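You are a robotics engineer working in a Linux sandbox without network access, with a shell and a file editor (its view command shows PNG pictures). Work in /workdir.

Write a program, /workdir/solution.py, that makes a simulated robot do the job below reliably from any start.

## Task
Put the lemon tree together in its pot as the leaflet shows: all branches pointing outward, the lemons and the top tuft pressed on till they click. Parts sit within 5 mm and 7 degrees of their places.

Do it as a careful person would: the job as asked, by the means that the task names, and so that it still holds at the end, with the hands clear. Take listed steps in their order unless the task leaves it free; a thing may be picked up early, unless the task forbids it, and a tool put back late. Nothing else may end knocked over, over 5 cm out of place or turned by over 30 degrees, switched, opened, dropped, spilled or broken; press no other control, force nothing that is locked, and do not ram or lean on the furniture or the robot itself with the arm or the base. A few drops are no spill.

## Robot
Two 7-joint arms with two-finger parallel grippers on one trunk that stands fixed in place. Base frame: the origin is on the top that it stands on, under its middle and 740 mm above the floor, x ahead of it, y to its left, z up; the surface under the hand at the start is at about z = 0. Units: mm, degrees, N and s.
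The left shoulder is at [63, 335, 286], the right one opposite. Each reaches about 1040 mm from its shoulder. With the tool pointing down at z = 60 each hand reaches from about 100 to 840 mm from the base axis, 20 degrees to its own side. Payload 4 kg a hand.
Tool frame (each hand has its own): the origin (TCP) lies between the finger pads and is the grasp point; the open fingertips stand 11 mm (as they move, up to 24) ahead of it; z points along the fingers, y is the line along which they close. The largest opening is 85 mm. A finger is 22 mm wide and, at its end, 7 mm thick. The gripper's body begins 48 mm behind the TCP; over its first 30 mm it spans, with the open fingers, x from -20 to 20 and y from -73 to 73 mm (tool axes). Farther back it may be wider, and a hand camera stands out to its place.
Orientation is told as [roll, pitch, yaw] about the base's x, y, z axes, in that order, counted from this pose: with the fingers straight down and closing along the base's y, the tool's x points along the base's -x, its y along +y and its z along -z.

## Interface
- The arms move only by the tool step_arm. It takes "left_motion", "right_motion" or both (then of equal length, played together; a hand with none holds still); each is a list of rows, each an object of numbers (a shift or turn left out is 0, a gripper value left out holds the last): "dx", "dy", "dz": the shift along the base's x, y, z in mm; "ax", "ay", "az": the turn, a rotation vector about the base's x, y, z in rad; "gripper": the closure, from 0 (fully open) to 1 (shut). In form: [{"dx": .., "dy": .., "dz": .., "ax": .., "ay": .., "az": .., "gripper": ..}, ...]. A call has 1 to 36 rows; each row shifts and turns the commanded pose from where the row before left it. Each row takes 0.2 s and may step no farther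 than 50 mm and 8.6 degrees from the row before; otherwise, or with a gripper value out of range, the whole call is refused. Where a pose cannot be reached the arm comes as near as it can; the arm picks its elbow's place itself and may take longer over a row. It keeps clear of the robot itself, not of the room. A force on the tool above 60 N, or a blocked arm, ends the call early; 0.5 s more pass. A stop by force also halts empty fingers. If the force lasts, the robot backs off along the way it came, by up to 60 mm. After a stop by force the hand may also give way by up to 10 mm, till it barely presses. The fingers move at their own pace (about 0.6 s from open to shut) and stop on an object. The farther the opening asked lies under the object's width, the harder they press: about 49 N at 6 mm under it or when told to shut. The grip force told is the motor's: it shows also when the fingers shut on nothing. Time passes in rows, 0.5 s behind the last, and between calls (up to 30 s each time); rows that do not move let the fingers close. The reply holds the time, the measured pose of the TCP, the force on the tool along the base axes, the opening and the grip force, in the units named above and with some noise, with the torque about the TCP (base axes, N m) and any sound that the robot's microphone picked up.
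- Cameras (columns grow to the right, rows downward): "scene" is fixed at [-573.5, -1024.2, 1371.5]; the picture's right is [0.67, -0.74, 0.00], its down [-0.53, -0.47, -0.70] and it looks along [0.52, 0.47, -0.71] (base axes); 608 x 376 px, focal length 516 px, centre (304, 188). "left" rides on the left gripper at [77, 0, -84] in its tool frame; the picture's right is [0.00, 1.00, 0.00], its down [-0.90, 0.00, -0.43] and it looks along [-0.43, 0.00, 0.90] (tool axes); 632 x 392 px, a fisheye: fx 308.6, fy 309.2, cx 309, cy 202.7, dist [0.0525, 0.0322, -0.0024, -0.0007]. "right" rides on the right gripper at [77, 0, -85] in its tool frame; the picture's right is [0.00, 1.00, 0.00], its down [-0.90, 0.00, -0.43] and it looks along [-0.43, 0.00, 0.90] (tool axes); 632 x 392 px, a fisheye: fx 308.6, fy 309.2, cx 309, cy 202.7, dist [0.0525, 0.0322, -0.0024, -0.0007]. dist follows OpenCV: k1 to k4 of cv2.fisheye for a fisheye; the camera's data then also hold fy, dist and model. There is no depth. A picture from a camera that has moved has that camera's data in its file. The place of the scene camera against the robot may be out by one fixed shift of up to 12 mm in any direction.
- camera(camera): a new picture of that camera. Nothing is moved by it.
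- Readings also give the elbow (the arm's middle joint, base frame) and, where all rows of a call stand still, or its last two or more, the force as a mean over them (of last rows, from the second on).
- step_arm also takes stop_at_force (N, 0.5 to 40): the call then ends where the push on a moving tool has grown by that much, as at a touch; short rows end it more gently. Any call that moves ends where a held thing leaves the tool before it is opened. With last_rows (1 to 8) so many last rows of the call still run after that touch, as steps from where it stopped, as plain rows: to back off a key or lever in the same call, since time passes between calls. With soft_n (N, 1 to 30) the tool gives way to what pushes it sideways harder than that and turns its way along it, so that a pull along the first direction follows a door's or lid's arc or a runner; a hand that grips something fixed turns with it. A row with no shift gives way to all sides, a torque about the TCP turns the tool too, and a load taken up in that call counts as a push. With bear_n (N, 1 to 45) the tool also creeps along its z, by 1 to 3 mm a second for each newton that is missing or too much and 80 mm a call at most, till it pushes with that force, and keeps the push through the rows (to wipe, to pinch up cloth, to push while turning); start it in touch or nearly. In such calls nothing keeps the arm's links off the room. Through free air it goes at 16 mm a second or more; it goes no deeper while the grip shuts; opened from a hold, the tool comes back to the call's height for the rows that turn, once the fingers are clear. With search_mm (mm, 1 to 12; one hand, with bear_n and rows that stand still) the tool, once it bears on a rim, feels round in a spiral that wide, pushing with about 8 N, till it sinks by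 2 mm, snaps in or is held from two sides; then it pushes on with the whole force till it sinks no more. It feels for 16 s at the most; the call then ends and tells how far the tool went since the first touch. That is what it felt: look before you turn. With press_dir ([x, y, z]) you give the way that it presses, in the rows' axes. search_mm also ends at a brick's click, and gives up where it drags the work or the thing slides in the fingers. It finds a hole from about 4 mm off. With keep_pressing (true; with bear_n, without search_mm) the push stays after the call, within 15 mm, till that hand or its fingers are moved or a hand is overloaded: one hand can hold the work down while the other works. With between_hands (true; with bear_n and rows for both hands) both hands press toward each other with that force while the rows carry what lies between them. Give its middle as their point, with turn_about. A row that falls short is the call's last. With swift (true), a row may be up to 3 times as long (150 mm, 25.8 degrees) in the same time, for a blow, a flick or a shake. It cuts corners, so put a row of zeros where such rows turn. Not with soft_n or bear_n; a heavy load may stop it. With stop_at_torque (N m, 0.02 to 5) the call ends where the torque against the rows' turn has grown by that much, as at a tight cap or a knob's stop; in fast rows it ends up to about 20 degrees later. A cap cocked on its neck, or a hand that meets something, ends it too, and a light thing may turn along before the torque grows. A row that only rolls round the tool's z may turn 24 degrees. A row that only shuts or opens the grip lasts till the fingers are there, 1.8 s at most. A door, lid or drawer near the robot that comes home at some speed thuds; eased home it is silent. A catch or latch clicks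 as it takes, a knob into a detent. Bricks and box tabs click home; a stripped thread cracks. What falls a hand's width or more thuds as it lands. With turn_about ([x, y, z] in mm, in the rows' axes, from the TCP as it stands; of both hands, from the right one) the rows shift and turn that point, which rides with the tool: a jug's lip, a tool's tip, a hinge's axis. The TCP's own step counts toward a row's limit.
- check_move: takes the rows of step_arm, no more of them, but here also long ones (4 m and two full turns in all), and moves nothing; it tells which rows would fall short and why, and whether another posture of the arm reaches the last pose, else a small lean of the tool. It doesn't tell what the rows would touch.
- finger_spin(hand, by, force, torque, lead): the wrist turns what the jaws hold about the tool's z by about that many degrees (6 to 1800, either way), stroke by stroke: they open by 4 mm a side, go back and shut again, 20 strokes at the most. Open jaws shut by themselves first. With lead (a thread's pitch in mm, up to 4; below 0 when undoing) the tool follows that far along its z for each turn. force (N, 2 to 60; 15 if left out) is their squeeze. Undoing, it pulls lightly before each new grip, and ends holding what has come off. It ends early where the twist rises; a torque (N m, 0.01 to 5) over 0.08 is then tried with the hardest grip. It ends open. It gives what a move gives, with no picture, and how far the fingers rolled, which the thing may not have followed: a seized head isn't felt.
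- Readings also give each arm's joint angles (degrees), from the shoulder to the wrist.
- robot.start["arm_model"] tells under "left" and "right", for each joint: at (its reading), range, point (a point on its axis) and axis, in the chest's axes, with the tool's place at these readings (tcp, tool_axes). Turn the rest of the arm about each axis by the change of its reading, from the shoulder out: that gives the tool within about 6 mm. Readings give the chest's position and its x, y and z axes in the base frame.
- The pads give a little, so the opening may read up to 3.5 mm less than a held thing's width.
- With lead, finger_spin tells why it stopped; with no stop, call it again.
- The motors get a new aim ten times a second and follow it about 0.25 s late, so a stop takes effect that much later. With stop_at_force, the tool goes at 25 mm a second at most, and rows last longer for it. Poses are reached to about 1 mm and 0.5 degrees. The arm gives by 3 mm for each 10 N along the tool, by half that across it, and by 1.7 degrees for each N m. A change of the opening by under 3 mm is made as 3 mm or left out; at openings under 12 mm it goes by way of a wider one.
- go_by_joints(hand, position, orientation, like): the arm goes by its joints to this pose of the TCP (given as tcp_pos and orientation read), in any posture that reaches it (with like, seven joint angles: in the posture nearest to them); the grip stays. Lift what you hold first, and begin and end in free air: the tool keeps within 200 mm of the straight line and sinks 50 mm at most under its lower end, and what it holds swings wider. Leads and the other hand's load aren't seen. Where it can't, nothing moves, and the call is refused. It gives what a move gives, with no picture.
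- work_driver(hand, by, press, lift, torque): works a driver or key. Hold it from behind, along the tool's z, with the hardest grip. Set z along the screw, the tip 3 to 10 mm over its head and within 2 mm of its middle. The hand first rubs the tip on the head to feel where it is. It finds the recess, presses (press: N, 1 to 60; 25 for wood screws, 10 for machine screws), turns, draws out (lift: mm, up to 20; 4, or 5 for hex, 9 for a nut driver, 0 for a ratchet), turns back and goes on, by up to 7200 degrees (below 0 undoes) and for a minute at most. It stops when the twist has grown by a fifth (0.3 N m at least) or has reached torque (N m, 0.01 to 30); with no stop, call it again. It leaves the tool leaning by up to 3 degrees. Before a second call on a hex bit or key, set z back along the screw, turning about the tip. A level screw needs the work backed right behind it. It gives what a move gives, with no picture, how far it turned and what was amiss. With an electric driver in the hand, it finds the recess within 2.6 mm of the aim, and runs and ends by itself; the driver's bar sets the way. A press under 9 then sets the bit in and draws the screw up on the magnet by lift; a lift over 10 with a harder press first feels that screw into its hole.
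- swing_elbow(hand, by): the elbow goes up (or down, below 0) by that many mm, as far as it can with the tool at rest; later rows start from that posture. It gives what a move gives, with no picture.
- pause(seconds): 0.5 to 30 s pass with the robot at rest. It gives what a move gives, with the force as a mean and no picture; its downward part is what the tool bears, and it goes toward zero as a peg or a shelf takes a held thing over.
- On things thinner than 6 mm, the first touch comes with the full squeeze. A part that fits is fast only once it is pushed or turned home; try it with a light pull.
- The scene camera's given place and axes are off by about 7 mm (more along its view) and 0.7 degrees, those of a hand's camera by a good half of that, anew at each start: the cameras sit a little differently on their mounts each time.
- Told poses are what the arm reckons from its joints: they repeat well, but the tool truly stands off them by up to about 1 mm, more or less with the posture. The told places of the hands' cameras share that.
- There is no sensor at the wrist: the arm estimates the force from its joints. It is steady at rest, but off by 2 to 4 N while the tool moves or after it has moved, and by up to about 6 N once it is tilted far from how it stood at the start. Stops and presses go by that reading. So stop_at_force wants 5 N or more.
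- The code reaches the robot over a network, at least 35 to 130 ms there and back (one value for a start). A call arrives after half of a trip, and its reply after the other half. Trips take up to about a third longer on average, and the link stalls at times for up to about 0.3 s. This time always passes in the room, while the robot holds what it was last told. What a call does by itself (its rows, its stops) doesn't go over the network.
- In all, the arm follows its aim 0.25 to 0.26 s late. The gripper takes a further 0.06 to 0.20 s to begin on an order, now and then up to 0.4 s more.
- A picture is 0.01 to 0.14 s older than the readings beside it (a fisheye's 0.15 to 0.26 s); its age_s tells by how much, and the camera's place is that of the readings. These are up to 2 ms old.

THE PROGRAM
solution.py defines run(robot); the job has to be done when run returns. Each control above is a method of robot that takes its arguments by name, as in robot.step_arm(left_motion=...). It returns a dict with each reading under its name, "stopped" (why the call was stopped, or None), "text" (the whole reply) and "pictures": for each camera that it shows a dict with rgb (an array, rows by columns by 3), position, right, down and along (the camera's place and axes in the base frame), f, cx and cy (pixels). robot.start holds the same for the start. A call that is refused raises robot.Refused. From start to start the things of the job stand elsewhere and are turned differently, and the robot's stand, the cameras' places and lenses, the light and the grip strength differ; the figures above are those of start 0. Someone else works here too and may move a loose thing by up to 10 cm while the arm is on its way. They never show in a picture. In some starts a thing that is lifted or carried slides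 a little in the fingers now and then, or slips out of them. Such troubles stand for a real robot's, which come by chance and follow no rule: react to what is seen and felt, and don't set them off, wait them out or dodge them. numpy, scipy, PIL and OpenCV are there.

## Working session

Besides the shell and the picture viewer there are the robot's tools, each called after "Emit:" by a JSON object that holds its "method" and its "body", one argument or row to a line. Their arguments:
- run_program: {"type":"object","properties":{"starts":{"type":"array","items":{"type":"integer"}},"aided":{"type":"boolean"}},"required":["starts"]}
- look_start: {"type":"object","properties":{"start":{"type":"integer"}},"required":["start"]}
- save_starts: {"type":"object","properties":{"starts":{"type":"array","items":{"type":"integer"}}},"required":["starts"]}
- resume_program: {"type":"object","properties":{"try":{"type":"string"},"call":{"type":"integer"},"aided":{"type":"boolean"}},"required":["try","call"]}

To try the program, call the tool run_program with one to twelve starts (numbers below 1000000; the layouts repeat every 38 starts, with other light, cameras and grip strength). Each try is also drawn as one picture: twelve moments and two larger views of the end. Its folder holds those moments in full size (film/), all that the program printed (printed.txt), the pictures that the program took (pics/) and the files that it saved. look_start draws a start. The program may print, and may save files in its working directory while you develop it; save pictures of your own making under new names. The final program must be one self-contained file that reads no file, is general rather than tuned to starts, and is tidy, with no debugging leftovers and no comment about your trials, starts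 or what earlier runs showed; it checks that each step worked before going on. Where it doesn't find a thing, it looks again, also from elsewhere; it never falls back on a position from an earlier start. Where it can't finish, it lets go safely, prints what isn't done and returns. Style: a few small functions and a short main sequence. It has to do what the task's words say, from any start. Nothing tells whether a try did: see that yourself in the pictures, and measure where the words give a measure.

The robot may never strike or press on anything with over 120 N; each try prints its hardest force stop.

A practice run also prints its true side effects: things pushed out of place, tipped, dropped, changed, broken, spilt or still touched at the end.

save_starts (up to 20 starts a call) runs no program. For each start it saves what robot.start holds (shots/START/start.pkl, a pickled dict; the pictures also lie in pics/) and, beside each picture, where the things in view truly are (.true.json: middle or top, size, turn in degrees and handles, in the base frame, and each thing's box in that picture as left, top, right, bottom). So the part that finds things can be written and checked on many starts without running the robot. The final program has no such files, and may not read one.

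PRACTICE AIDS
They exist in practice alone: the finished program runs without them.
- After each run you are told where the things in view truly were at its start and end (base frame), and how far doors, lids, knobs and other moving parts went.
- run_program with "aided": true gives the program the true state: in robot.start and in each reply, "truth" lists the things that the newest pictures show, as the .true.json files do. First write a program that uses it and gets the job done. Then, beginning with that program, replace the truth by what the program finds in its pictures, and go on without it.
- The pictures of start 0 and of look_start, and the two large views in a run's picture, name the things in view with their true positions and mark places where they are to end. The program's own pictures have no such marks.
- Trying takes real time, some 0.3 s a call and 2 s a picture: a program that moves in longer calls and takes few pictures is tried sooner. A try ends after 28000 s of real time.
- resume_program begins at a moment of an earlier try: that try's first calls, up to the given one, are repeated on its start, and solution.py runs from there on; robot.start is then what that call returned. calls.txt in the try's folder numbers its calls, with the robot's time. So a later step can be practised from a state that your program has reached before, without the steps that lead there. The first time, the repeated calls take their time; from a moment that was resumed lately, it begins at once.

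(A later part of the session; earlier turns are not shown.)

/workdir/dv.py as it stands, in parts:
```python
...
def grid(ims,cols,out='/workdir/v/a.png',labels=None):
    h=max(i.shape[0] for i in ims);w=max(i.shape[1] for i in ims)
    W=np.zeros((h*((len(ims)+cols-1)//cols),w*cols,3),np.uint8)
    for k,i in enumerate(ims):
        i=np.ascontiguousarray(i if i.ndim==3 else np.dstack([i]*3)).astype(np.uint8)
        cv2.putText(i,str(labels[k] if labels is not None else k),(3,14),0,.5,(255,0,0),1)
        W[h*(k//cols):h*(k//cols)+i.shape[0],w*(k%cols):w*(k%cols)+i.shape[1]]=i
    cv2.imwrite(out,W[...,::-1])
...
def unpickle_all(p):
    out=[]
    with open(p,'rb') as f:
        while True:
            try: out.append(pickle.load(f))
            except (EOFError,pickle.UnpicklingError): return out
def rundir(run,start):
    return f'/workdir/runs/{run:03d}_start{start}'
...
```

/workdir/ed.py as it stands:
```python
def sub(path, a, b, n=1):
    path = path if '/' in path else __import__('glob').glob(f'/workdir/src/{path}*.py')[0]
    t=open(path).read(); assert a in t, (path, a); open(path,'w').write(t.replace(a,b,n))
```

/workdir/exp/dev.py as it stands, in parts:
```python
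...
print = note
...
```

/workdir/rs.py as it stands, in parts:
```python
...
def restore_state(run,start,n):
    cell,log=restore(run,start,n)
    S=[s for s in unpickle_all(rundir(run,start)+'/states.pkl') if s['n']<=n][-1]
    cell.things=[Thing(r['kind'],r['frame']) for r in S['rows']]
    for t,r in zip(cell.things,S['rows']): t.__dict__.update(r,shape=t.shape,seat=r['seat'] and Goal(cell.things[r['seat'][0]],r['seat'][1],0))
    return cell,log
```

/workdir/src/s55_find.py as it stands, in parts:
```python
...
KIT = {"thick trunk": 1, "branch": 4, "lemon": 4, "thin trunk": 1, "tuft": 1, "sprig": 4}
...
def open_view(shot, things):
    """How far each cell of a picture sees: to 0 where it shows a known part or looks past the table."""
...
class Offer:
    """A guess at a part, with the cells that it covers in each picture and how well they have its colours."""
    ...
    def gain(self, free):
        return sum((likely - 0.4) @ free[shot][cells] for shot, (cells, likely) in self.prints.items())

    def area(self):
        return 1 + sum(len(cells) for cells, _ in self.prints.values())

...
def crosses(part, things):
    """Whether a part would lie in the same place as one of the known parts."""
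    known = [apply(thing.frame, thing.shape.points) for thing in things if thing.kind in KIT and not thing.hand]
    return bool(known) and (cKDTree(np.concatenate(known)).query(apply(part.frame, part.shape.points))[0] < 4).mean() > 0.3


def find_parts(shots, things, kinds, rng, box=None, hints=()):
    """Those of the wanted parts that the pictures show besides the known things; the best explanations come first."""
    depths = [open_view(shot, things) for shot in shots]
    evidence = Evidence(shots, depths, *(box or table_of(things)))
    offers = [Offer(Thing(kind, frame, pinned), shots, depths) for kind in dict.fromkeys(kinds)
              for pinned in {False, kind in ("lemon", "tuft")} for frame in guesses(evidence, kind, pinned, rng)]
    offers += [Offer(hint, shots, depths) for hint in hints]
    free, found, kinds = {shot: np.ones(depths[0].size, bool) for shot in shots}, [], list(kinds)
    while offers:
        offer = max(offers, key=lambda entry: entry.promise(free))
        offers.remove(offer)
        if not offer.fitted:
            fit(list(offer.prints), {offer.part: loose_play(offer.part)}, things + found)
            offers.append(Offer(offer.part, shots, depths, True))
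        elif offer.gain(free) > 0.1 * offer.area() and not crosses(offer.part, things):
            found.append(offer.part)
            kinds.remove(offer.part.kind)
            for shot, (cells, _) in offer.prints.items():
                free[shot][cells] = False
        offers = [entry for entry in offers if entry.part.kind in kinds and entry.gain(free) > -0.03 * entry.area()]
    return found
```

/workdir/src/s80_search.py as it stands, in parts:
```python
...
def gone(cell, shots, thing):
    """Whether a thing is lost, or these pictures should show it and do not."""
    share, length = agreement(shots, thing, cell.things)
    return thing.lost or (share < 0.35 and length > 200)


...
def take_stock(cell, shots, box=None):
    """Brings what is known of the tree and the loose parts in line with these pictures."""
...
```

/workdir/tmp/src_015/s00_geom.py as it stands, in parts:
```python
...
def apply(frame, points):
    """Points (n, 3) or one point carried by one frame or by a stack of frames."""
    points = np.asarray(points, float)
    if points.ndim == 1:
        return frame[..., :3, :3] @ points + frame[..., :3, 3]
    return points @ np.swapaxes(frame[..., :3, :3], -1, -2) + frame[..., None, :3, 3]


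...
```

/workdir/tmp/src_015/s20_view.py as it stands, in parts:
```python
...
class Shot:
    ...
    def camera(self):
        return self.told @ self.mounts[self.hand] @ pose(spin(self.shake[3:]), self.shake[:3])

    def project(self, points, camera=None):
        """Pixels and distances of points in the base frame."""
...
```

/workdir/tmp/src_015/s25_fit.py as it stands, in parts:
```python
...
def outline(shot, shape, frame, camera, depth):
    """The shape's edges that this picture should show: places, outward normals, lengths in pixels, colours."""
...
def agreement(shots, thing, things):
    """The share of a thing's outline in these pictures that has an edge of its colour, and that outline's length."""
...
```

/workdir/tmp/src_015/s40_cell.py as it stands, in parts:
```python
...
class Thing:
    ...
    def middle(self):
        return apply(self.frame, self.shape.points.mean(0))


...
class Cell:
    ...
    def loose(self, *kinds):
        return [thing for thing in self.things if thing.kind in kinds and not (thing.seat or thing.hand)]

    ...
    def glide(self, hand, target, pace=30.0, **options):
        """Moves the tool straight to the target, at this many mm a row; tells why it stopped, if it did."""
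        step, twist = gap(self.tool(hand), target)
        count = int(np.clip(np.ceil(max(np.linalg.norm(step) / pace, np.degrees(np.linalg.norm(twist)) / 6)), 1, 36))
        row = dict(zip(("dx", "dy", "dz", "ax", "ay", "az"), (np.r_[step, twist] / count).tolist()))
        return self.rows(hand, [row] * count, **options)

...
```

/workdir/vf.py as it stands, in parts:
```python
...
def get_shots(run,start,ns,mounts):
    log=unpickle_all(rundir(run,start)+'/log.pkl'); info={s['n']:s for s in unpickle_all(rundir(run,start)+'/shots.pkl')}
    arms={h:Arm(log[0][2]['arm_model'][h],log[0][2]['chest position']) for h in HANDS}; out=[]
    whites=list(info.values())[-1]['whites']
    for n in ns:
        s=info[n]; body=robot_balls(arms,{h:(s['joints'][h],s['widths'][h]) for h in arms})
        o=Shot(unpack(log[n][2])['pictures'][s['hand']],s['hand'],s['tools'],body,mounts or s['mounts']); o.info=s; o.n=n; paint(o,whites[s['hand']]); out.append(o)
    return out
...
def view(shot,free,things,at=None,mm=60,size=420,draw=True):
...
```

```bash
cd /workdir && cat src/s70_act.py src/s75_mount.py exp/faults.py
```

```text
from s65_plan import *


# ---------------------------------------------------------------- picking up, passing on, putting down

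LEMON_ROLLS = shift(28.5 * Z) @ np.r_[turn(X, [0, 90, 180, 270]), turn(Y, [90, 270])] @ shift(-28.5 * Z)


def marks(cell, thing):
    return apply(thing.placed(cell.tools()), scattered(thing.shape.points, 8))


def both_views(cell):
    return [take(cell, hand) for hand in HANDS]


def watch(cell, hand, points, shots):
    """These pictures and, if the other hand can get there, one of the points from a new side."""
    with contextlib.suppress(NoWay):
        return shots + [look(cell, [other(hand)], points, 165, across_from(shots, points.mean(0), 30))]
    return shots


def measure(cell, part, shots):
    """Fits a loose part to these pictures, of which the last has to show it there."""
    fit(shots, {part: loose_play(part)}, cell.things)
    if agreement(shots[-1:], part, cell.things)[0] < (0.5 if part.kind == "lemon" else 0.66):
        part.lost = True
        raise Setback(f"the {part.kind} is not where it was")


def inspect(cell, part):
    """Measures a loose part from several sides; a trunk's turn shows only at its sockets, and a lemon's ends differ little."""
    trunk, rolled = "trunk" in part.kind, part.kind == "lemon" and not part.pinned
    shots = [look(cell, HANDS, marks(cell, part), 175, near_to(part.frame[:3, 2] + Z, 20))] if trunk else []
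    shots = look_around(cell, marks(cell, part), 175, 4 if rolled else 2 - len(shots), shots)
    for _ in range(2 if rolled else 0):
        best_fit(shots, part, cell.things, part.frame @ LEMON_ROLLS, play(5, 20), 8)
    measure(cell, part, shots)
    if trunk:
        best_fit(shots, part, cell.things, part.frame @ turn(Z, np.arange(-45, 45, 15)), play(1, 6), 3)
    return shots


def held_play(part):
    """How far a held part may be off; a lemon's outline tells little of its tilt, so that is hardly changed."""
    return play(1.5, 0.25 if part.kind == "lemon" else 4)


def slides(cell, part, shots):
    """Of all the poses to which a held part may have swung or slid between the pads, the few that best have its colours."""
    angles, x, z = (v.ravel() for v in np.meshgrid(np.arange(-100, 101, 5), np.arange(-12, 13, 4), np.arange(-12, 17, 4)))
    frames = shift(np.c_[x, 0 * x, z + 14]) @ turn(Y, angles) @ shift(-14 * Z) @ part.frame
    rows, scores = thin_out(part.shape.points, 5), 0
    rows = rows[part.shape.colours[rows] < DARK]
    for shot in shots[-3:]:
        pixels, dist = shot.project(apply(shot.tools[part.hand] @ squeeze(part.kind) @ frames, part.shape.points[rows]))
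        seen = visible(shot, pixels, dist, depth_map(shot, set(cell.things) - {part}), 3)
        scores += ((shot.cell_maps[(part.shape.colours[rows], *cells_of(shot, pixels))] - 0.5) * seen).sum(1)
    best = np.r_[np.argmax(np.where(angles, -np.inf, scores)), np.argsort(-scores)[:300]]
    return distinct(part.kind, frames[best], part.shape.points.mean(0), 6, 0.2)[:9]


def find_in_hand(cell, part, shots, slid=True):
    """Fits a held part, which may have rolled flat between the pads or slid along them; tells how well it agrees."""
    frames = [part.frame]
    if part.kind in UPRIGHT:
        axes = np.r_[part.frame[:3, :3].T, -part.frame[:3, :3].T]
        frames.append(nudged(part.frame, np.r_[0, 0, 0, np.cross(axes[np.argmax(axes[:, 1])], Y)], 10 * Z))
    if slid:
        frames += list(slides(cell, part, shots))
    best_fit(shots, part, cell.things, frames, held_play(part), 6, 0.12 if part.kind == "lemon" else 0.04)
    return agreement(shots, part, cell.things)[0]


def check_hold(cell, hand, shots):
    """Finds how a part lies in the hand that has just taken it; in doubt, the other hand looks at it from the side."""
    part = cell.held(hand)
    expected = part.frame
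    if find_in_hand(cell, part, shots, slid=False) < 0.72 or apart(expected, part.frame)[1] > 5:
        find_in_hand(cell, part, watch(cell, hand, marks(cell, part), shots))


def see_held(cell, part, shots):
    """Finds the held part in these pictures, or one more; it has to be about where the next move was planned for."""
    planned = part.frame
    if find_in_hand(cell, part, shots) < 0.55:
        shots = watch(cell, part.hand, marks(cell, part), shots)
        if find_in_hand(cell, part, shots) < 0.5:
            raise Setback(f"the {part.kind} does not show between the fingers")
    if sum(apart(planned, part.frame)) > 20:
        raise Setback(f"the {part.kind} has slid in the fingers")
    return shots


def withdraw(cell, hand, width, rise=15):
    """Opens the hand a little and draws it back from what it had between its fingers."""
    cell.grip(hand, width + OPENING)
    tool = cell.tool(hand)
    cell.glide(hand, tool @ shift(-30 * Z), 5, stop_at_force=10)
    cell.glide(hand, shift(rise * Z) @ tool @ shift(-55 * Z), 10)


def close_on(cell, pick):
    """Brings the open hand from where it waits on to the part and shuts it."""
    part, hand = pick.part, pick.hand
    gripping = part.placed(cell.tools()) @ pick.grasp
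    cell.settle(hand, gripping @ shift(-30 * Z), 15)
    cell.settle(hand, gripping, 5, stop_at_force=10)
    there = apart(cell.tool(hand), gripping)[0] < 3
    if there:
        cell.grip(hand, 0)
    if not (there and -4.5 < cell.width(hand) - pick.width < 2.5):
        withdraw(cell, hand, pick.width, 0 if part.hand else 15)
        raise Setback(f"the fingers did not get round the {part.kind}")
    part.frame, part.hand = inv(cell.tool(hand)) @ part.placed(cell.tools()), hand


def pick_up(cell, pick, shots):
    part, hand = pick.part, pick.hand
    planned = part.frame @ pick.grasp
    cell.tried.append((hand, planned))
    cell.grip(hand, pick.width + OPENING)
    cell.travel(hand, pick.postures)
    measure(cell, part, shots + [take(cell, hand)])
    if sum(apart(planned, part.frame @ pick.grasp)) > 8:
        raise Setback(f"the {part.kind} has shifted")
    part.lay, part.tries = part.frame, 0
    close_on(cell, pick)
    gripping = cell.tool(hand)
    if cell.glide(hand, shift(55 * Z) @ gripping, 5, stop_at_force=25):
        cell.glide(hand, gripping, 5, stop_at_force=8)
        cell.let_go(hand)
        withdraw(cell, hand, pick.width)
        raise Setback(f"the {part.kind} did not come up")
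    part.pinned = False
    check_hold(cell, hand, [take(cell, hand)])


def drag_out(cell, part):
    """Draws a part that cannot be picked up toward open ground; it then has to be found anew."""
    drag = plan_drag(cell, part)
    if not drag:
        raise Setback(f"no way to get at a {part.kind}")
    _, hand, width, path, postures = drag
    cell.grip(hand, width + OPENING)
    cell.travel(hand, postures)
    part.lost = True
    if not cell.settle(hand, path[2], 5, stop_at_force=8):
        cell.grip(hand, width - 6)
        cell.glide(hand, path[3], 5, stop_at_force=12) or cell.glide(hand, path[-2], 5, stop_at_force=12)
    withdraw(cell, hand, width, 0)


def pass_on(cell, hand, takes):
    """Gives the held part to the other hand."""
    postures, pick = meeting(cell, hand, takes)
    part, width = pick.part, cell.width(hand)
    cell.travel(hand, postures)
    cell.grip(pick.hand, pick.width + OPENING)
    cell.follow(pick.hand, pick.postures[0])
    if len(see_held(cell, part, both_views(cell))) > 2:
        cell.follow(pick.hand, pick.postures[0])
    part.takes.append(pick.grasp)
    if ball_gap(carry(part.frame @ pick.grasp, hand_balls(pick.width + OPENING)), hand_balls(width)) < 1.5:
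        raise Setback(f"the hands have no room on the {part.kind}")
    close_on(cell, pick)
    withdraw(cell, hand, width, 0)
    check_hold(cell, pick.hand, both_views(cell))


def ease_off(cell, hand, rest):
    """Takes off what the hand still pushes down with."""
    cell.glide(hand, shift(np.clip((cell.force(hand) - rest)[2] / 2.2, 0, 6) * Z) @ cell.tool(hand))


def put_down(cell, hand):
    """Lays the held part on a free spot of the table."""
    part, width = cell.held(hand), cell.width(hand)
    place = Placing(cell, part, spots(cell, part), 0.3).plan(hand, inv(part.frame), width, 200)
    if not place:
        raise Setback(f"no place to put the {part.kind} down")
    lying = goal_pose(place.goal) @ inv(part.frame)
    cell.tried.append((hand, lying))
    cell.travel(hand, place.postures)
    rest = cell.force(hand)
    cell.glide(hand, shift(-6 * Z) @ lying, 4, stop_at_force=8)
    ease_off(cell, hand, rest)
    cell.let_go(hand)
    withdraw(cell, hand, width)
from s70_act import *


# ---------------------------------------------------------------- putting a part in its seat

# One step of a press, in the owner's frame; a branch gives way outward and down as it is pressed.
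PRESS_STEPS = {"lemon": LEMON_SEAT @ shift((0.7, 0, -3)) @ turn(Y, 0.7) @ inv(LEMON_SEAT), "tuft": shift(-2.5 * Z)}


def off_seat(cell, part, goal):
    """Where the part's foot is, seen from its seat."""
    return inv(goal_pose(goal)) @ (cell.tool(part.hand) if part.hand else np.eye(4)) @ part.foot()


def relate(cell, shots, part, owner, reach=4):
    """Fits a part and its owner to the same pictures; tells how well the part agrees with them."""
    shake = [play(0.1, 0.03) if shot.hand == part.hand else play(1, 0.15) for shot in shots]
    fit(shots, {part: held_play(part), owner: play(1.5, (0.3, 0.3, 2) if owner.kind == "pot" else 2)}, cell.things, reach, shake)
    return agreement(shots, part, cell.things)[0]


def follow_tree(cell, shots):
    """Fits the tree as a whole, for it leans a little this way or that as it grows."""
    if cell.seated(*KIT):
        fit(shots, {tuple(cell.seated(*KIT)): play(2, 1.5)}, cell.things, 8)


def aim(cell, hand, goal):
    """Brings the held part from where it waits to right over its seat, by what both hands see."""
    part = cell.held(hand)
    rim = goal_pose(goal) @ shift((SEATS[part.kind][2] if part.kind in UPRIGHT else 0) * Z)
    points = apply(rim, np.r_[ring(9, 3) + 4 * Z, ring(9, 3) + 16 * Z])
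    shots = watch(cell, hand, np.r_[points, part.placed(cell.tools())[None, :3, 3]], [take(cell, hand)])
    follow_tree(cell, shots)
    shots = see_held(cell, part, shots)
    relate(cell, shots, part, goal.owner, 6)
    share, length = agreement(shots, goal.owner, cell.things)
    if share < 0.4 and length > 60:
        cell.all("pot")[0].lost = True
        raise Setback("the pot is not where it was")
    if cell.glide(hand, place_path(part.kind, goal, inv(part.foot()))[1], 5, stop_at_force=8):
        raise Setback(f"the {part.kind} met something on its way")
    shots = watch(cell, hand, points, both_views(cell))
    for _ in range(3):
        if relate(cell, shots, part, goal.owner) < 0.5:
            shots = see_held(cell, part, shots)
        hover = place_path(part.kind, goal, inv(part.foot()))[1]
        if sum(apart(hover @ part.foot(), cell.tool(hand) @ part.foot())) < 2.5:
            break
        cell.glide(hand, hover, 4)
        shots += both_views(cell)


def went_in(cell, part, goal, shots, need):
    """Whether a part that is still held has clicked, or shows in its seat with so much agreement."""
    sure = relate(cell, shots, part, goal.owner, 6)
    *aside, short = off_seat(cell, part, goal)[:3, 3]
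    return part.clicked or (sure > need and np.hypot(*aside) < 3.5 and short < SEATS[part.kind][2] / 2)


def lower(cell, hand, goal):
    """Lowers the held part till it bears, feeling for the way in if it stays short, and sees that it is in."""
    part, seat = cell.held(hand), goal_pose(goal)
    depth = SEATS[part.kind][2]
    for height, pace in ((depth + 3, 4), (depth + 3, 4), (-3, 3)):
        cell.glide(hand, seat @ shift(height * Z) @ inv(part.foot()), pace, stop_at_force=8)
    if off_seat(cell, part, goal)[2, 3] > 2.5:
        cell.rows(hand, [{}] * 3, bear_n=14, search_mm=3, press_dir=(-seat[:3, 2]).tolist())
    shots, before = both_views(cell), part.frame
    if not went_in(cell, part, goal, shots, 0.5):
        part.frame = before
        if not went_in(cell, part, goal, watch(cell, hand, marks(cell, part), shots), 0.35):
            cell.all("pot")[0].lost = part.tries % 3 == 2
            raise Setback(f"the {part.kind} did not go in")


def press(cell, hand, goal, rest):
    """Pushes the held part on step by step till it clicks, and goes back by the same steps."""
    part, count = cell.held(hand), 0
    step = goal.owner.frame @ PRESS_STEPS[part.kind] @ inv(goal.owner.frame)
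    while not part.clicked and (cell.force(hand) - rest)[2] < 46 and off_seat(cell, part, goal)[2, 3] > -20 and count < 20:
        cell.glide(hand, step @ cell.tool(hand), 2)
        count += 1
    cell.glide(hand, np.linalg.matrix_power(inv(step), count) @ cell.tool(hand), 5)


def press_home(cell, hand, goal, rest):
    """Presses a lemon or the tuft on; if it does not click, it is let settle and gripped anew."""
    part, width = cell.held(hand), cell.width(hand)
    for _ in range(3):
        press(cell, hand, goal, rest)
        if part.clicked:
            break
        cell.grip(hand, width + 8)
        cell.grip(hand, 0)


def sits(cell, part, shots):
    """Whether these pictures show a part in its seat."""
    follow_tree(cell, shots)
    sure = relate(cell, shots, part, part.seat.owner, 6)
    off = off_seat(cell, part, part.seat)
    return sure > 0.5 and np.linalg.norm(off[:3, 3]) < 4 and off[2, 2] > np.cos(np.radians(7))


def confirm(cell, part, shots):
    """Sees that a part sits in its seat, with more pictures if these leave a doubt; if not, it is lost."""
    if sits(cell, part, shots):
        return
    part.frame = goal_pose(part.seat)
    if not (part.clicked or sits(cell, part, look_around(cell, marks(cell, part), 190, 2))):
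        part.seat, part.lost = None, True
        raise Setback(f"the {part.kind} is not in its seat")


def mount(cell, hand, place):
    """Carries the held part to its seat, puts it in and lets go."""
    part, width, goal = cell.held(hand), cell.width(hand), place.goal
    cell.tried.append((hand, goal_pose(goal) @ inv(part.frame)))
    if SIDES[hand] * (cell.tool(other(hand)) - goal_pose(goal))[1, 3] > 150:
        # The other arm would be shut in under this one, where it cannot watch.
        with contextlib.suppress(NoWay):
            cell.park(other(hand), place.postures)
    cell.travel(hand, place.postures)
    waiting, cell.ahead[hand] = cell.tool(hand), list(place.postures[1:])
    try:
        aim(cell, hand, goal)
        rest = cell.force(hand)
        lower(cell, hand, goal)
        if part.kind in PRESS_STEPS:
            press_home(cell, hand, goal, rest)
        ease_off(cell, hand, rest)
    except Setback:
        rise = np.clip(waiting[2, 3] - 12 - cell.tool(hand)[2, 3], 0, 45)
        cell.glide(hand, shift(rise * goal_pose(goal)[:3, 2]) @ cell.tool(hand), 4)
        cell.glide(hand, waiting, 8)
        raise
    finally:
        cell.ahead[hand] = []
    cell.let_go(hand)
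    part.frame, part.seat = goal_pose(goal), goal
    withdraw(cell, hand, width)
    confirm(cell, part, both_views(cell))
# ---- development: injected faults, by start
FAULTS = {
 38: [('pot', 'thick trunk', 0, (60, 50, 30)), ('mid', 'lemon', 0), ('wait', 'sprig', 1)],
 40: [('mid', 'thick trunk', 0), ('wait', 'branch', 1), ('mid', 'tuft', 0)],
 49: [('pot', 'thick trunk', 0, (-15, 13, 10)), ('lift', 'lemon', 1), ('mid', 'thin trunk', 0)],
 77: [('wait', 'thick trunk', 0), ('mid', 'branch', 0), ('mid', 'sprig', 0)],
 79: [('wait', 'branch', 3), ('mid', 'lemon', 3), ('wait', 'sprig', 3)],
 81: [('pot', 'thick trunk', 0, (6, -5, 20)), ('wait', 'tuft', 0)],
 45: [('mid', 'branch', 2), ('wait', 'thin trunk', 0), ('mid', 'sprig', 2)],
 54: [('wait', 'lemon', 0), ('lift', 'sprig', 0)],
 90: [('pot', 'branch', 1, (-30, 28, 15)), ('lift', 'tuft', 0)],
 94: [('lift', 'thick trunk', 0), ('wait', 'lemon', 2), ('lift', 'thin trunk', 0)],
}
_faults = list(FAULTS.get(int(os.getcwd().rsplit('start', 1)[-1]) if 'start' in os.getcwd() else -1, []))
def _due(cell, mode, kind):
    for f in _faults:
        if f[:3] == (mode, kind, len(cell.seated(kind))):
            _faults.remove(f); return f
def _drop(cell, hand):
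    note('!! DROP', cell.held(hand).kind, cell.tool(hand)[:3, 3].round())
    cell.robot.step_arm(**{hand + '_motion': [{'gripper': max(0, 1 - (cell.width(hand) + 14) / 85)}]})
    cell.robot.pause(seconds=1)
    cell.grip(hand, 0)
def _before_mount(cell, hand, place):
    kind = cell.held(hand).kind
    if _due(cell, 'lift', kind): _drop(cell, hand)
    DEV['mid'] = (hand, place.postures[0]) if _due(cell, 'mid', kind) else None
_hook('mount', _before_mount)
_hook('aim', lambda cell, hand, goal: _due(cell, 'wait', cell.held(hand).kind) and _drop(cell, hand))
_swing = Cell.swing
def _swing2(cell, hand, q, splits=2):
    if DEV.get('mid') and DEV['mid'][0] == hand and abs(q - DEV['mid'][1]).max() < 1e-6:
        DEV['mid'] = None
        _swing(cell, hand, (cell.joints(hand) + q) / 2, splits); _drop(cell, hand)
    return _swing(cell, hand, q, splits)
Cell.swing = _swing2
def _before_fetch(cell, kind):
    f = _due(cell, 'pot', kind)
    if f:
        pot = cell.all('pot')[0]; move = shift([*f[3][:2], 0]) @ pot.frame @ turn(Z, f[3][2]) @ inv(pot.frame)
        note('!! POT', f[3], pot.frame[:3, 3].round())
        for t in [pot, *cell.seated(*KIT)]: t.frame = move @ t.frame
_hook('fetch', _before_fetch)
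```

```bash
cd /workdir && cat t68.py && cat rs.py && cat nt.sh && cat exp/dev.py | head -120
```

```text
from rs import *
from s80_search import *
np.set_printoptions(precision=1,suppress=True,linewidth=170)
# re-run the searches of earlier runs offline
for start,a,b,kind in ((54,389,409,'lemon'),(54,610,624,'lemon'),(38,773,791,'lemon'),(40,294,312,'branch'),(81,807,830,'tuft'),(45,750,767,'thin trunk'),(45,721,740,'thin trunk'),(79,1941,1962,'sprig'),(38,1175,1197,'sprig')):
    cell,log=restore_state(15,start,b-1); info=[s for s in unpickle_all(rundir(15,start)+'/shots.pkl') if a<s['n']<=b][:4]
    for t,r in zip(cell.things,info[-1]['things']):
        if t.kind==r[0]: t.frame=r[1]; t.hand=r[2]
    shots=get_shots(15,start,[s['n'] for s in info],cell.mounts)
    lostp=[l for l in open(rundir(15,start)+'/notes.txt') if l.startswith(f'[{a} ') and 'search near' in l][0]; c=np.array(lostp.split('[')[-1].split(']')[0].split(),float)
    lost=min(cell.loose(kind),key=lambda t:np.linalg.norm(t.middle()-c)); lost.lost=True; m=c*(1,1,0); old=set(cell.things); t0=time.time()
    take_stock(cell,shots,(m-(170,170,0),m+(170,170,305))); F=[t for t in cell.things if t not in old]
    name={'lemon':'imitation lemon','branch':'long branch','tuft':'leaf tuft','sprig':'blossom sprig'}.get(kind,kind)
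    T={tuple(t['centre']):t['tilt'] for s in info[-1:] for t in s['truth'] if t['name']==name}
    print(start,b,kind,c,[(p.kind,p.middle(),round(np.degrees(np.arccos(p.frame[2,2])))) for p in F],unseen_kinds(cell),T,round(time.time()-t0),flush=True)
"""offline restore of a Cell at the end (or at call n) of a run"""
from vf import *
import s65_plan as P, sim, time
from s65_plan import *
def restore(run,start,n=None):
    log=unpickle_all(rundir(run,start)+'/log.pkl'); n=n or len(log)-1
    info=[s for s in unpickle_all(rundir(run,start)+'/shots.pkl') if s['n']<=n][-1]
    fake=sim.Fake(start%38 if start%38<20 else 0,P); fake.start=unpack(log[0][2]); cell=Cell(fake)
    cell.reading=fake.r=[l[2] for l in log[:n+1] if isinstance(l[2],dict) and 'left_tcp_pos' in l[2]][-1]
    cell.things=mk(info['things']); cell.mounts=info['mounts']; cell.whites=info['whites']; cell.corner=apply(cell.all('leaflet')[0].frame,WALLS)[:2]
    return cell,log
def draw(cell,extra=(),out='/workdir/v/a.png',at=(350,0,150),span=550):
    ims=[]
    B=np.concatenate([POLE]+[column_balls(a) for a in cell.arms.values()]+[cell.body(h) for h in HANDS])
    for u,v in (((0,-1,0),(-1,0,0)),((0,-1,0),(0,0,-1)),((1,0,0),(0,0,-1))):
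        im=np.full((560,560,3),255,np.uint8); s=280/span; f=lambda p:(np.stack([(p-at)@u,(p-at)@v],-1)*s+280).astype(int)
        for t in cell.things:
            if not t.hand:
                p=f(apply(t.frame,t.shape.points)); p=p[((p>=0)&(p<560)).all(1)]; im[p[:,1],p[:,0]]=(0,130,0)
        for balls,c in [(B,(0,0,255))]+[(e,(255,0,0)) for e in extra]:
            for b,p in zip(balls,f(balls[:,:3])): cv2.circle(im,tuple(map(int,p)),max(1,int(b[3]*s)),c,1)
        ims.append(im)
    grid(ims,3,out)
def restore_state(run,start,n):
    cell,log=restore(run,start,n)
    S=[s for s in unpickle_all(rundir(run,start)+'/states.pkl') if s['n']<=n][-1]
    cell.things=[Thing(r['kind'],r['frame']) for r in S['rows']]
    for t,r in zip(cell.things,S['rows']): t.__dict__.update(r,shape=t.shape,seat=r['seat'] and Goal(cell.things[r['seat'][0]],r['seat'][1],0))
    return cell,log
#!/bin/bash
# nt.sh RUN START : notes without routine lines
grep -vE '^\S+ \S+ \S+ \S+ +fit' runs/$(printf %03d $1)_start$2/notes.txt | grep -vE "inspected|aimed|lowered|== fetch|sits True|REFUSED|pressed True|-- mount|-- pass|== check|unseen \[\]| held " | uniq -c -f4 | cut -c1-${3:-170}
# ---- development hooks around the real run()
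print = note
def _truth_near(cell, part):
    name = {'branch': 'long branch', 'sprig': 'blossom sprig', 'lemon': 'imitation lemon', 'tuft': 'leaf tuft'}.get(part.kind, part.kind)
    P = part.shape.points; T = part.placed(cell.tools()); c = apply(T, (P.min(0) + P.max(0)) / 2)
    L = [t for t in cell.robot.truth or [] if t['name'] == name]
    if not L: return ''
    t = min(L, key=lambda t: np.linalg.norm(t['centre'] - c))
    return f"truth d={(t['centre'] - c).round(1)} tilt {t['tilt']}/{np.degrees(np.arccos(np.clip(T[2, 2], -1, 1))):.0f}"
def _hook(name, before=None, after=None):
    f = globals()[name]
    def g(*a, **k):
        if before: before(*a, **k)
        r = f(*a, **k)
        if after: after(r, *a, **k)
        return r
    globals()[name] = g
def _save(cell, kind):
    T = cell.things; ix = {id(t): i for i, t in enumerate(T)}
    rows = [dict(t.__dict__, shape=None, seat=t.seat and (ix[id(t.seat.owner)], t.seat.frame)) for t in T]
    with open('states.pkl', 'ab') as f:
        pickle.dump(dict(n=cell.robot.n, t=cell.reading['t'], kind=kind, rows=rows, mounts=dict(cell.mounts), whites=cell.whites, corner=cell.corner, tried=cell.tried), f)
def _off(cell, hand, goal):
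    part = cell.held(hand); o = off_seat(cell, part, goal)
    return f"off {o[:3, 3].round(1)} tilt {np.degrees(np.arccos(min(1, o[2, 2]))):.1f} F {cell.force(hand)} w {cell.width(hand)} {_truth_near(cell, part)}"
_tilt = lambda T: round(np.degrees(np.arccos(np.clip(-T[2, 2], -1, 1))))
_hook('fetch', lambda cell, kind: (_save(cell, kind), note('== fetch', kind)))
_hook('carry_on', lambda cell, hand, kind: _save(cell, kind))
_hook('shut_in', None, lambda r, cell: r and note('shut in', [(p.kind, p.middle().round()) for p in r]))
_hook('inspect', None, lambda r, cell, part: note(' inspected', part.kind, part.middle().round(), _truth_near(cell, part)))
_hook('close_on', None, lambda r, cell, p: note(' held', p.hand, f'cost {p.cost:.1f} w {p.width}->{cell.width(p.hand)} tool tilt {_tilt(cell.tool(p.hand))} skew {np.degrees(np.arccos(min(1, abs(p.grasp[1, 1])))):.0f} grip', cell.reading[p.hand + '_grasp_force']))
_hook('pass_on', lambda cell, hand, takes: note('-- pass', hand, round(float(takes[0].cost), 1)))
_hook('check_hold', None, lambda r, cell, hand, shots: None)
_hook('drag_out', lambda cell, part: note('-- drag', part.kind, part.middle().round()))
_hook('find_tree', None, lambda r, cell, shots: note(' tree at', cell.all('pot')[0].frame[:3, 3].round()))
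_hook('put_down', lambda cell, hand: note('-- put down', hand))
_hook('mount', lambda cell, hand, p: note('-- mount', hand, f'cost {p.cost:.1f} tool tilt {_tilt(goal_pose(p.goal) @ inv(cell.held(hand).frame))}'))
_hook('aim', None, lambda r, cell, hand, goal: note(' aimed', _off(cell, hand, goal)))
_hook('lower', None, lambda r, cell, hand, goal: note(' lowered', _off(cell, hand, goal)))
_hook('press', lambda *a: DEV.update(peak=0, low=0), lambda r, cell, hand, goal, rest: note(' pressed', cell.held(hand).clicked, f"peak {DEV['peak'] - rest[2]:.0f}", _off(cell, hand, goal)))
_hook('sits', None, lambda r, cell, part, shots: note(' sits', r, off_seat(cell, part, part.seat)[:3, 3].round(1), f"{np.degrees(np.arccos(min(1, off_seat(cell, part, part.seat)[2, 2]))):.1f}d", _truth_near(cell, part)))
_hook('search_for', lambda cell, t: note('-- search near', t.kind, t.middle().round()), lambda r, cell, t: note(' unseen', unseen_kinds(cell)))
_hook('search_table', lambda cell: note('-- search table'), lambda r, cell: note(' unseen', unseen_kinds(cell)))
_hook('get_to_know', None, lambda r, cell: note('known; unseen', unseen_kinds(cell)))
_hook('watch', None, lambda r, cell, hand, points, shots: len(r) == len(shots) and note('  NO OBSERVER'))
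_hook('check_tree', lambda cell: (_save(cell, None), note('== check')))
_find_in_hand = find_in_hand
def find_in_hand(cell, part, shots, slid=True):
    before = part.frame; r = _find_in_hand(cell, part, shots, slid); DEV['fits'] = DEV.get('fits', -1) + 1
    with open('fits.pkl', 'ab') as f:
        pickle.dump(dict(caller='hand', shots=[s.n for s in shots], shakes=[s.shake for s in shots], before=[(part.kind, before, part.hand, False)], after=_state([part]), others=_state([t for t in cell.things if t is not part]), mounts=dict(cell.mounts)), f)
    note(f"  fit{DEV['fits']} in hand {np.linalg.norm(part.middle() - apply(before, part.shape.points.mean(0))):.1f}mm {apart(before, part.frame)[1]:.1f}d ag={r:.2f}", '/'.join(f'{agreement([s], part, cell.things)[0]:.2f}' for s in shots[-3:]))
    return r
_rows = Cell.rows
def _rows2(cell, hand, rows, **o):
    r = _rows(cell, hand, rows, **o); DEV['peak'] = max(DEV.get('peak', 0), cell.force(hand)[2])
    if 'search_mm' in o: note('  SEARCH', [l for l in cell.reading['text'].split('\n') if not l.startswith(('left', 'right', 'chest', 't:'))])
    if 'thud' in str(cell.reading.get('heard')): note('  HEARD', cell.reading['heard'])
    return r
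Cell.rows = _rows2
_run = run
def run(robot):
    robot = Logged(robot)
    try:
        if robot.start['t'] > 5: _resume(robot)
        else: _run(robot)
    except Exception:
        note(traceback.format_exc()); builtins.print('crashed')
    builtins.print(open('notes.txt').readlines()[-1][:200])
def _resume(robot):
    """goes on from the state that the earlier try saved at this moment"""
    import glob
    for p in sorted(glob.glob('/workdir/runs/*/states.pkl'), reverse=True):
        with open(p, 'rb') as f:
            while True:
                try: s = pickle.load(f)
                except EOFError: s = None; break
                if abs(s['t'] - robot.start['t']) < 1e-3 and s['n']: break
        if s: break
    with open(p.replace('states', 'log'), 'rb') as f: first = pickle.load(f)[2]
    now = robot.start; robot.start = first; cell = Cell(robot); cell.reading = now
    pickle.dump(('first', {}, first), open('first.pkl', 'wb'))
    cell.things = [Thing(r['kind'], r['frame']) for r in s['rows']]
    for t, r in zip(cell.things, s['rows']):
        t.__dict__.update(r, shape=t.shape, seat=r['seat'] and Goal(cell.things[r['seat'][0]], r['seat'][1], 0))
    cell.mounts, cell.whites, cell.corner, cell.tried = s['mounts'], s['whites'], s['corner'], s['tried']
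    todo = [kind for kind, count in KIT.items() for _ in range(count - len(cell.seated(kind)))]
    try:
        for kind in todo[:DEV.get('parts', 99)]: add_part(cell, kind)
        if len(todo) <= DEV.get('parts', 99): check_tree(cell)
    except Setback as e: note('Stopping', e)
    finish(cell)
```

```bash
cd /workdir && export OMP_NUM_THREADS=1 OPENBLAS_NUM_THREADS=1 && cat > t69.py <<'EOF'
from rs import *
from s80_search import *
import s55_find as F5
np.set_printoptions(precision=1,suppress=True,linewidth=170)
start,a,b,kind=54,610,624,'lemon'
cell,log=restore_state(15,start,b-1); info=[s for s in unpickle_all(rundir(15,start)+'/shots.pkl') if a<s['n']<=b][:4]
for t,r in zip(cell.things,info[-1]['things']):
    if t.kind==r[0]: t.frame=r[1]; t.hand=r[2]
shots=get_shots(15,start,[s['n'] for s in info],cell.mounts)
print([(t.kind,t.middle(),bool(t.seat),t.lost) for t in cell.things if t.kind=='lemon'])
print([(t['centre']) for t in info[-1]['truth'] if 'imitation' in t['name']])
lostp=[l for l in open(rundir(15,start)+'/notes.txt') if l.startswith(f'[{a} ') and 'search near' in l][0]; c=np.array(lostp.split('[')[-1].split(']')[0].split(),float)
lost=min(cell.loose(kind),key=lambda t:np.linalg.norm(t.middle()-c)); lost.lost=True; m=c*(1,1,0); old=set(cell.things)
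take_stock(cell,shots,(m-(170,170,0),m+(170,170,305))); F=[t for t in cell.things if t not in old]
ims=[]
depths=[open_view(s,[t for t in cell.things if t not in F]) for s in shots]
for f in F:
    o=Offer(f,shots,depths,True); free={s:np.ones(depths[0].size,bool) for s in shots}
    print(f.kind,f.middle(),o.gain(free),o.area(),[(len(c),l.mean().round(2) if len(l) else 0) for c,l in o.prints.values()],agreement(shots,f,cell.things))
for s in shots:
    im=s.rgb.copy()
    for t in cell.things:
        if t.kind=='lemon' and not t.hand:
            pl=outline(s,t.shape,t.frame,s.camera,np.full_like(s.robot_depth,1e4))[0]
            for p in s.project(pl)[0].astype(int): cv2.circle(im,tuple(map(int,p)),1,(255,0,0) if t in F else (0,0,255),-1)
    ims.append(im)
grid(ims,2,'/workdir/v/a.png')
EOF
python3 t69.py
```

```text
[('lemon', array([ 316. , -120.1,  205. ]), True, False), ('lemon', array([242.7, -20.6, 203. ]), True, False), ('lemon', array([343.6,  52. , 202.8]), True, False), ('lemon', array([419.7, -48.9, 201.8]), False, False)]
[[242.0, -20.0, 205.0], [343.0, 52.0, 205.0], [315.0, -122.0, 205.0], [417.0, -49.0, 206.0]]
lemon [244.  -17.5 149.8] 29.82063 69 [(1, np.float32(0.99)), (21, np.float32(0.76)), (46, np.float32(0.87)), (0, 0)] (np.float64(0.44551642168554806), np.float64(61.60966919473695))
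```

View /workdir/v/a.png

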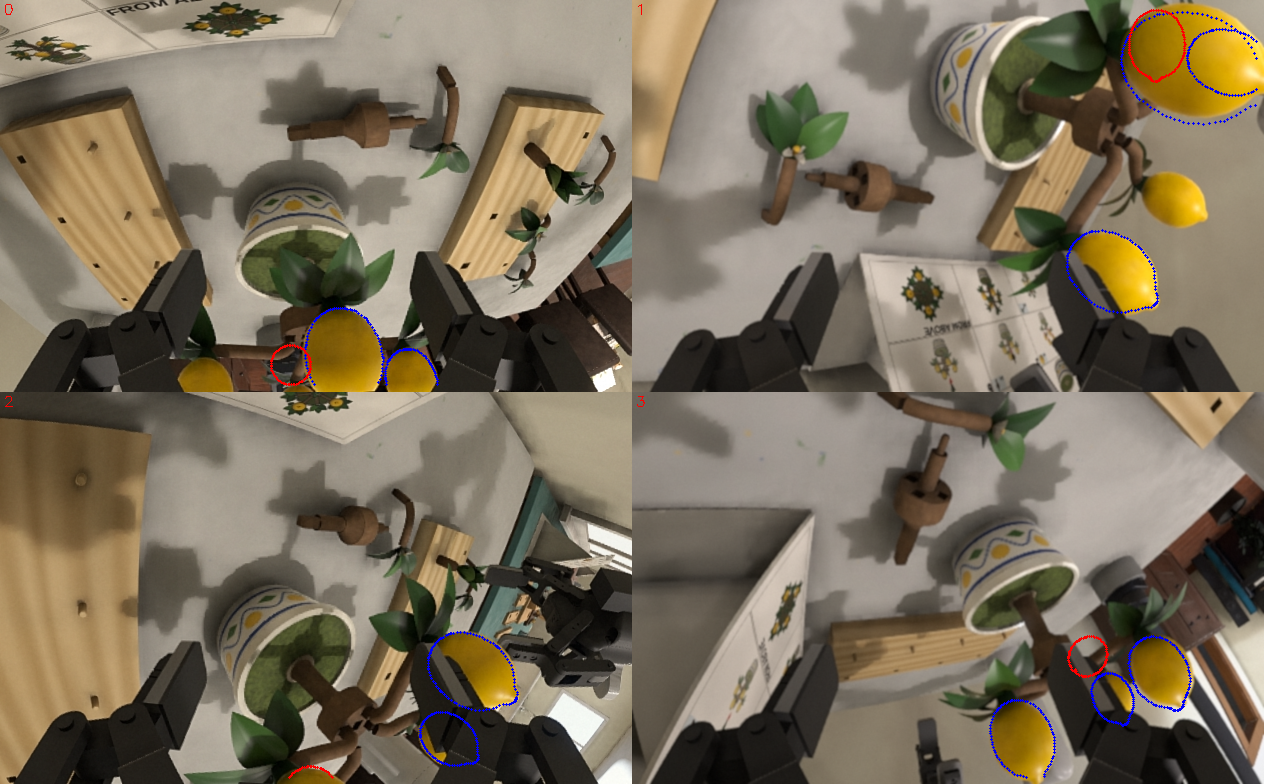

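```bash
cd /workdir && export OMP_NUM_THREADS=1 OPENBLAS_NUM_THREADS=1 && sed -n 1,60p vf.py && cat > t70.py <<'EOF'
from rs import *
from s80_search import *
import sys
np.set_printoptions(precision=1,suppress=True,linewidth=170)
run=int(sys.argv[1])
for start in map(int,sys.argv[2:]):
    S=unpickle_all(rundir(run,start)+'/states.pkl')[0]
    cell,log=restore_state(run,start,S['n']); cell.mounts=S['mounts']
    info=[s for s in unpickle_all(rundir(run,start)+'/shots.pkl') if s['n']<=S['n']][2:]
    shots=get_shots(run,start,[s['n'] for s in info],cell.mounts)
    fixed=[t for t in cell.things if t.kind not in KIT]
    depths=[open_view(s,fixed) for s in shots]; free={s:np.ones(depths[0].size,bool) for s in shots}
    out={}
    for t in cell.loose(*KIT):
        o=Offer(t,shots,depths,True); out.setdefault(t.kind,[]).append((round(o.gain(free)),o.area()))
    print(start,len(shots),{k:min(v) for k,v in out.items()},flush=True)
EOF
(python3 t70.py 13 6 47 48 12 52 &  python3 t70.py 13 15 92 17 56 19; wait)
```

```text
"""vf.py RUN START FIT.. : crops around the fitted things in a logged fit's shots"""
from dv import *
from s55_find import *
def mk(rows):
    out=[]
    for k,f,h,s in rows:
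        t=Thing(k,f); t.hand=h; t.seat=s or None; out.append(t)
    return out
def get_shots(run,start,ns,mounts):
    log=unpickle_all(rundir(run,start)+'/log.pkl'); info={s['n']:s for s in unpickle_all(rundir(run,start)+'/shots.pkl')}
    arms={h:Arm(log[0][2]['arm_model'][h],log[0][2]['chest position']) for h in HANDS}; out=[]
    whites=list(info.values())[-1]['whites']
    for n in ns:
        s=info[n]; body=robot_balls(arms,{h:(s['joints'][h],s['widths'][h]) for h in arms})
        o=Shot(unpack(log[n][2])['pictures'][s['hand']],s['hand'],s['tools'],body,mounts or s['mounts']); o.info=s; o.n=n; paint(o,whites[s['hand']]); out.append(o)
    return out
def get_fit(run,start,k):
    F=unpickle_all(rundir(run,start)+'/fits.pkl')[k]
    S=get_shots(run,start,F['shots'],dict(F['mounts']))
    for s,k in zip(S,F.get('shakes',[])): s.shake=k
    return S,mk(F['before']),mk(F['after']),mk(F['others'])
def view(shot,free,things,at=None,mm=60,size=420,draw=True):
    at=apply(free[0].placed(shot.tools),free[0].shape.points.mean(0)) if at is None else at
    c,d=shot.project(np.array(at,float)); r=mm*shot.focal[0]/d; sc=size/2/r
    im=crop(np.clip(255*(np.asarray(shot.rgb,np.float32)/255)**.7,0,255).astype(np.uint8),c,(r,r),sc); im=cv2.resize(im,(size,size))
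    depth=depth_map(shot,{*free,*things})
    for t in free if draw else []:
        if not len(t.shape.edges): continue
        P,N,L,C=outline(shot,t.shape,t.shown(shot.tools),shot.camera,depth)
        for u,k in zip((shot.project(P)[0]-c+r)*sc,C):
            cv2.circle(im,tuple(np.round(u*16).astype(int)),14,[(0,255,255),(255,0,255),(0,0,255),(0,0,255),0,(255,255,0)][k],-1,cv2.LINE_AA,4)
    return im
if __name__=='__main__':
    run,start=map(int,sys.argv[1:3]); ims=[]; labs=[]
    mm=float(next((a[3:] for a in sys.argv if a.startswith('mm=')),65))
    for k in [int(a) for a in sys.argv[3:] if '=' not in a]:
        S,b,a,o=get_fit(run,start,k)
        for s in S[-4:]: ims.append(view(s,a,o,mm=mm)); labs.append(f'fit{k} n{s.n} {s.hand}')
    grid(ims,min(len(ims),4 if len(ims)!=6 else 3),labels=labs)
15 23 {'lemon': (351, 672), 'branch': (376, 930), 'thick trunk': (1007, 2418), 'sprig': (292, 1184), 'tuft': (380, 1512), 'thin trunk': (345, 1364)}
6 23 {'lemon': (487, 933), 'branch': (511, 1336), 'sprig': (378, 1551), 'thick trunk': (594, 1637), 'thin trunk': (386, 1165), 'tuft': (255, 1384)}
92 23 {'lemon': (723, 1354), 'thin trunk': (1564, 3804), 'sprig': (178, 1030), 'thick trunk': (902, 2181), 'branch': (454, 1113), 'tuft': (242, 1178)}
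47 23 {'lemon': (515, 987), 'branch': (546, 1527), 'thin trunk': (1063, 2648), 'sprig': (185, 1121), 'thick trunk': (593, 1660), 'tuft': (222, 978)}
17 23 {'lemon': (774, 1474), 'thick trunk': (1575, 3635), 'branch': (798, 2114), 'sprig': (216, 1019), 'thin trunk': (313, 1077), 'tuft': (233, 1030)}
48 23 {'lemon': (1002, 1905), 'branch': (899, 2277), 'thin trunk': (788, 1927), 'thick trunk': (665, 1643), 'sprig': (156, 1098), 'tuft': (215, 954)}
56 23 {'lemon': (579, 1166), 'branch': (601, 1622), 'sprig': (241, 911), 'thin trunk': (726, 1947), 'thick trunk': (543, 1367), 'tuft': (215, 955)}
12 23 {'lemon': (545, 1043), 'branch': (607, 1739), 'thick trunk': (751, 1701), 'thin trunk': (608, 1658), 'sprig': (152, 937), 'tuft': (242, 1090)}
19 23 {'lemon': (630, 1200), 'thick trunk': (1710, 3957), 'branch': (570, 1469), 'sprig': (268, 794), 'tuft': (386, 1477), 'thin trunk': (403, 1361)}
52 23 {'lemon': (596, 1126), 'branch': (806, 2101), 'sprig': (338, 1348), 'thick trunk': (700, 1748), 'thin trunk': (567, 1529), 'tuft': (184, 805)}
```

```bash
cd /workdir && export OMP_NUM_THREADS=1 OPENBLAS_NUM_THREADS=1 && cat > p.py <<'EOF'
from ed import sub
sub('s55', '''    known = [apply(thing.frame, thing.shape.points) for thing in things if thing.kind in KIT and not thing.hand]
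''', '''    known = [apply(thing.frame, thing.shape.points) for thing in set(things) - {part} if thing.kind in KIT and not thing.hand]
''')
sub('s55', '''offer.gain(free) > 0.1 * offer.area() and''', '''offer.gain(free) > max(35, 0.1 * offer.area()) and''')
sub('s70', '''    if agreement(shots[-1:], part, cell.things)[0] < (0.5 if part.kind == "lemon" else 0.66):
''', '''    if agreement(shots[-1:], part, cell.things)[0] < (0.5 if part.kind == "lemon" else 0.66) or crosses(part, cell.things):
''')
sub('s70', '''        cell.glide(hand, path[3], 5, stop_at_force=12) or cell.glide(hand, path[-2], 5, stop_at_force=12)
''', '''        if not cell.glide(hand, path[3], 5, stop_at_force=12):
            cell.glide(hand, path[-2], 5, stop_at_force=12)
''')
EOF
PYTHONPATH=. python3 p.py && python3 t68.py 2>&1 | cut -c1-420
```

```text
54 409 lemon [415. -50. 259.] [('lemon', array([419.1, -50.1, 202.5]), 4)] [] {(209.0, 138.0, 61.0): 0, (295.0, 141.0, 61.0): 0, (381.0, 144.0, 61.0): 0, (419.0, -49.0, 205.0): 3} 13
54 624 lemon [420. -49. 202.] [] ['lemon'] {(242.0, -20.0, 205.0): 2, (343.0, 52.0, 205.0): 2, (315.0, -122.0, 205.0): 2, (417.0, -49.0, 206.0): 2} 15
38 791 lemon [ 437. -228.  192.] [('thin trunk', array([ 598. , -310. ,   22.1]), 77)] ['lemon'] {(368.0, -68.0, 203.0): 3, (677.0, -82.0, 22.0): 86, (318.0, -182.0, 206.0): 2, (482.0, -115.0, 204.0): 3} 15
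40 312 branch [552.  23. 226.] [] ['branch', 'sprig', 'sprig'] {(652.0, -164.0, 20.0): 136, (453.0, 57.0, 158.0): 3, (403.0, 562.0, 37.0): 2, (488.0, 574.0, 37.0): 2} 3
81 830 tuft [ 357. -105.  351.] [] ['tuft'] {(650.0, -379.0, 9.0): 85} 2
45 767 thin trunk [328. 195. 205.] [('thin trunk', array([351.7, 223.5, 201.7]), 1)] [] {(353.0, 224.0, 198.0): 0} 3
45 740 thin trunk [384. 172. 285.] [('thin trunk', array([352.3, 223.6, 202.1]), 0)] [] {(353.0, 224.0, 198.0): 0} 3
79 1962 sprig [499.  18. 299.] [('sprig', array([680.9,  78.4,  17.5]), 142)] [] {(430.0, -61.0, 236.0): 3, (674.0, 73.0, 27.0): 143, (404.0, 55.0, 234.0): 3, (358.0, -15.0, 233.0): 4} 21
38 1197 sprig [431. -78. 296.] [('sprig', array([466.1,  -5. ,  18.8]), 142)] [] {(458.0, -7.0, 27.0): 143, (178.0, -361.0, 25.0): 14, (314.0, -543.0, 20.0): 20, (374.0, -211.0, 232.0): 4} 18
```

```bash
cd /workdir && export OMP_NUM_THREADS=1 OPENBLAS_NUM_THREADS=1 && cat > t71.py <<'EOF'
from rs import *
from s80_search import *
np.set_printoptions(precision=1,suppress=True,linewidth=170)
ims=[]
for start,a,b,kind in ((38,773,791,'lemon'),(40,294,312,'branch')):
    cell,log=restore_state(15,start,b-1); info=[s for s in unpickle_all(rundir(15,start)+'/shots.pkl') if a<s['n']<=b][:4]
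    for t,r in zip(cell.things,info[-1]['things']):
        if t.kind==r[0]: t.frame=r[1]; t.hand=r[2]
    shots=get_shots(15,start,[s['n'] for s in info],cell.mounts)
    for t in cell.loose(*KIT):
        if gone(cell,shots,t):
            print(start,t.kind,t.middle(),[np.round(agreement([s],t,cell.things),2).tolist() for s in shots],[round(np.linalg.norm(s.camera[:3,3]-t.middle())) for s in shots])
            if t.kind!=kind:
                for s in shots:
                    if agreement([s],t,cell.things)[1]>20: ims.append(view(s,[t],cell.things,mm=90,size=300))
grid(ims,4)
EOF
python3 t71.py
```

```text
38 thin trunk [ 584.  -239.6   22.1] [[0.0, 262.77], [0.0, 209.55], [0.0, 205.71], [0.0, 151.11]] [324, 231, 247, 480]
38 lemon [ 436.8 -228.   192.3] [[0.0, 233.98], [0.0, 216.3], [0.0, 155.43], [0.0, 187.26]] [201, 209, 212, 271]
40 sprig [ 501.  -320.1   23.9] [[0.0, 0.0], [0.04, 122.51], [0.03, 248.43], [0.0, 0.0]] [261, 623, 463, 354]
40 sprig [ 575.5 -156.7   31.7] [[0.32, 292.51], [0.09, 122.8], [0.44, 293.15], [0.39, 278.04]] [204, 489, 351, 296]
40 branch [552.3  22.6 226.1] [[0.0, 204.68], [0.02, 459.08], [0.02, 517.65], [0.0, 347.18]] [225, 229, 203, 177]
```

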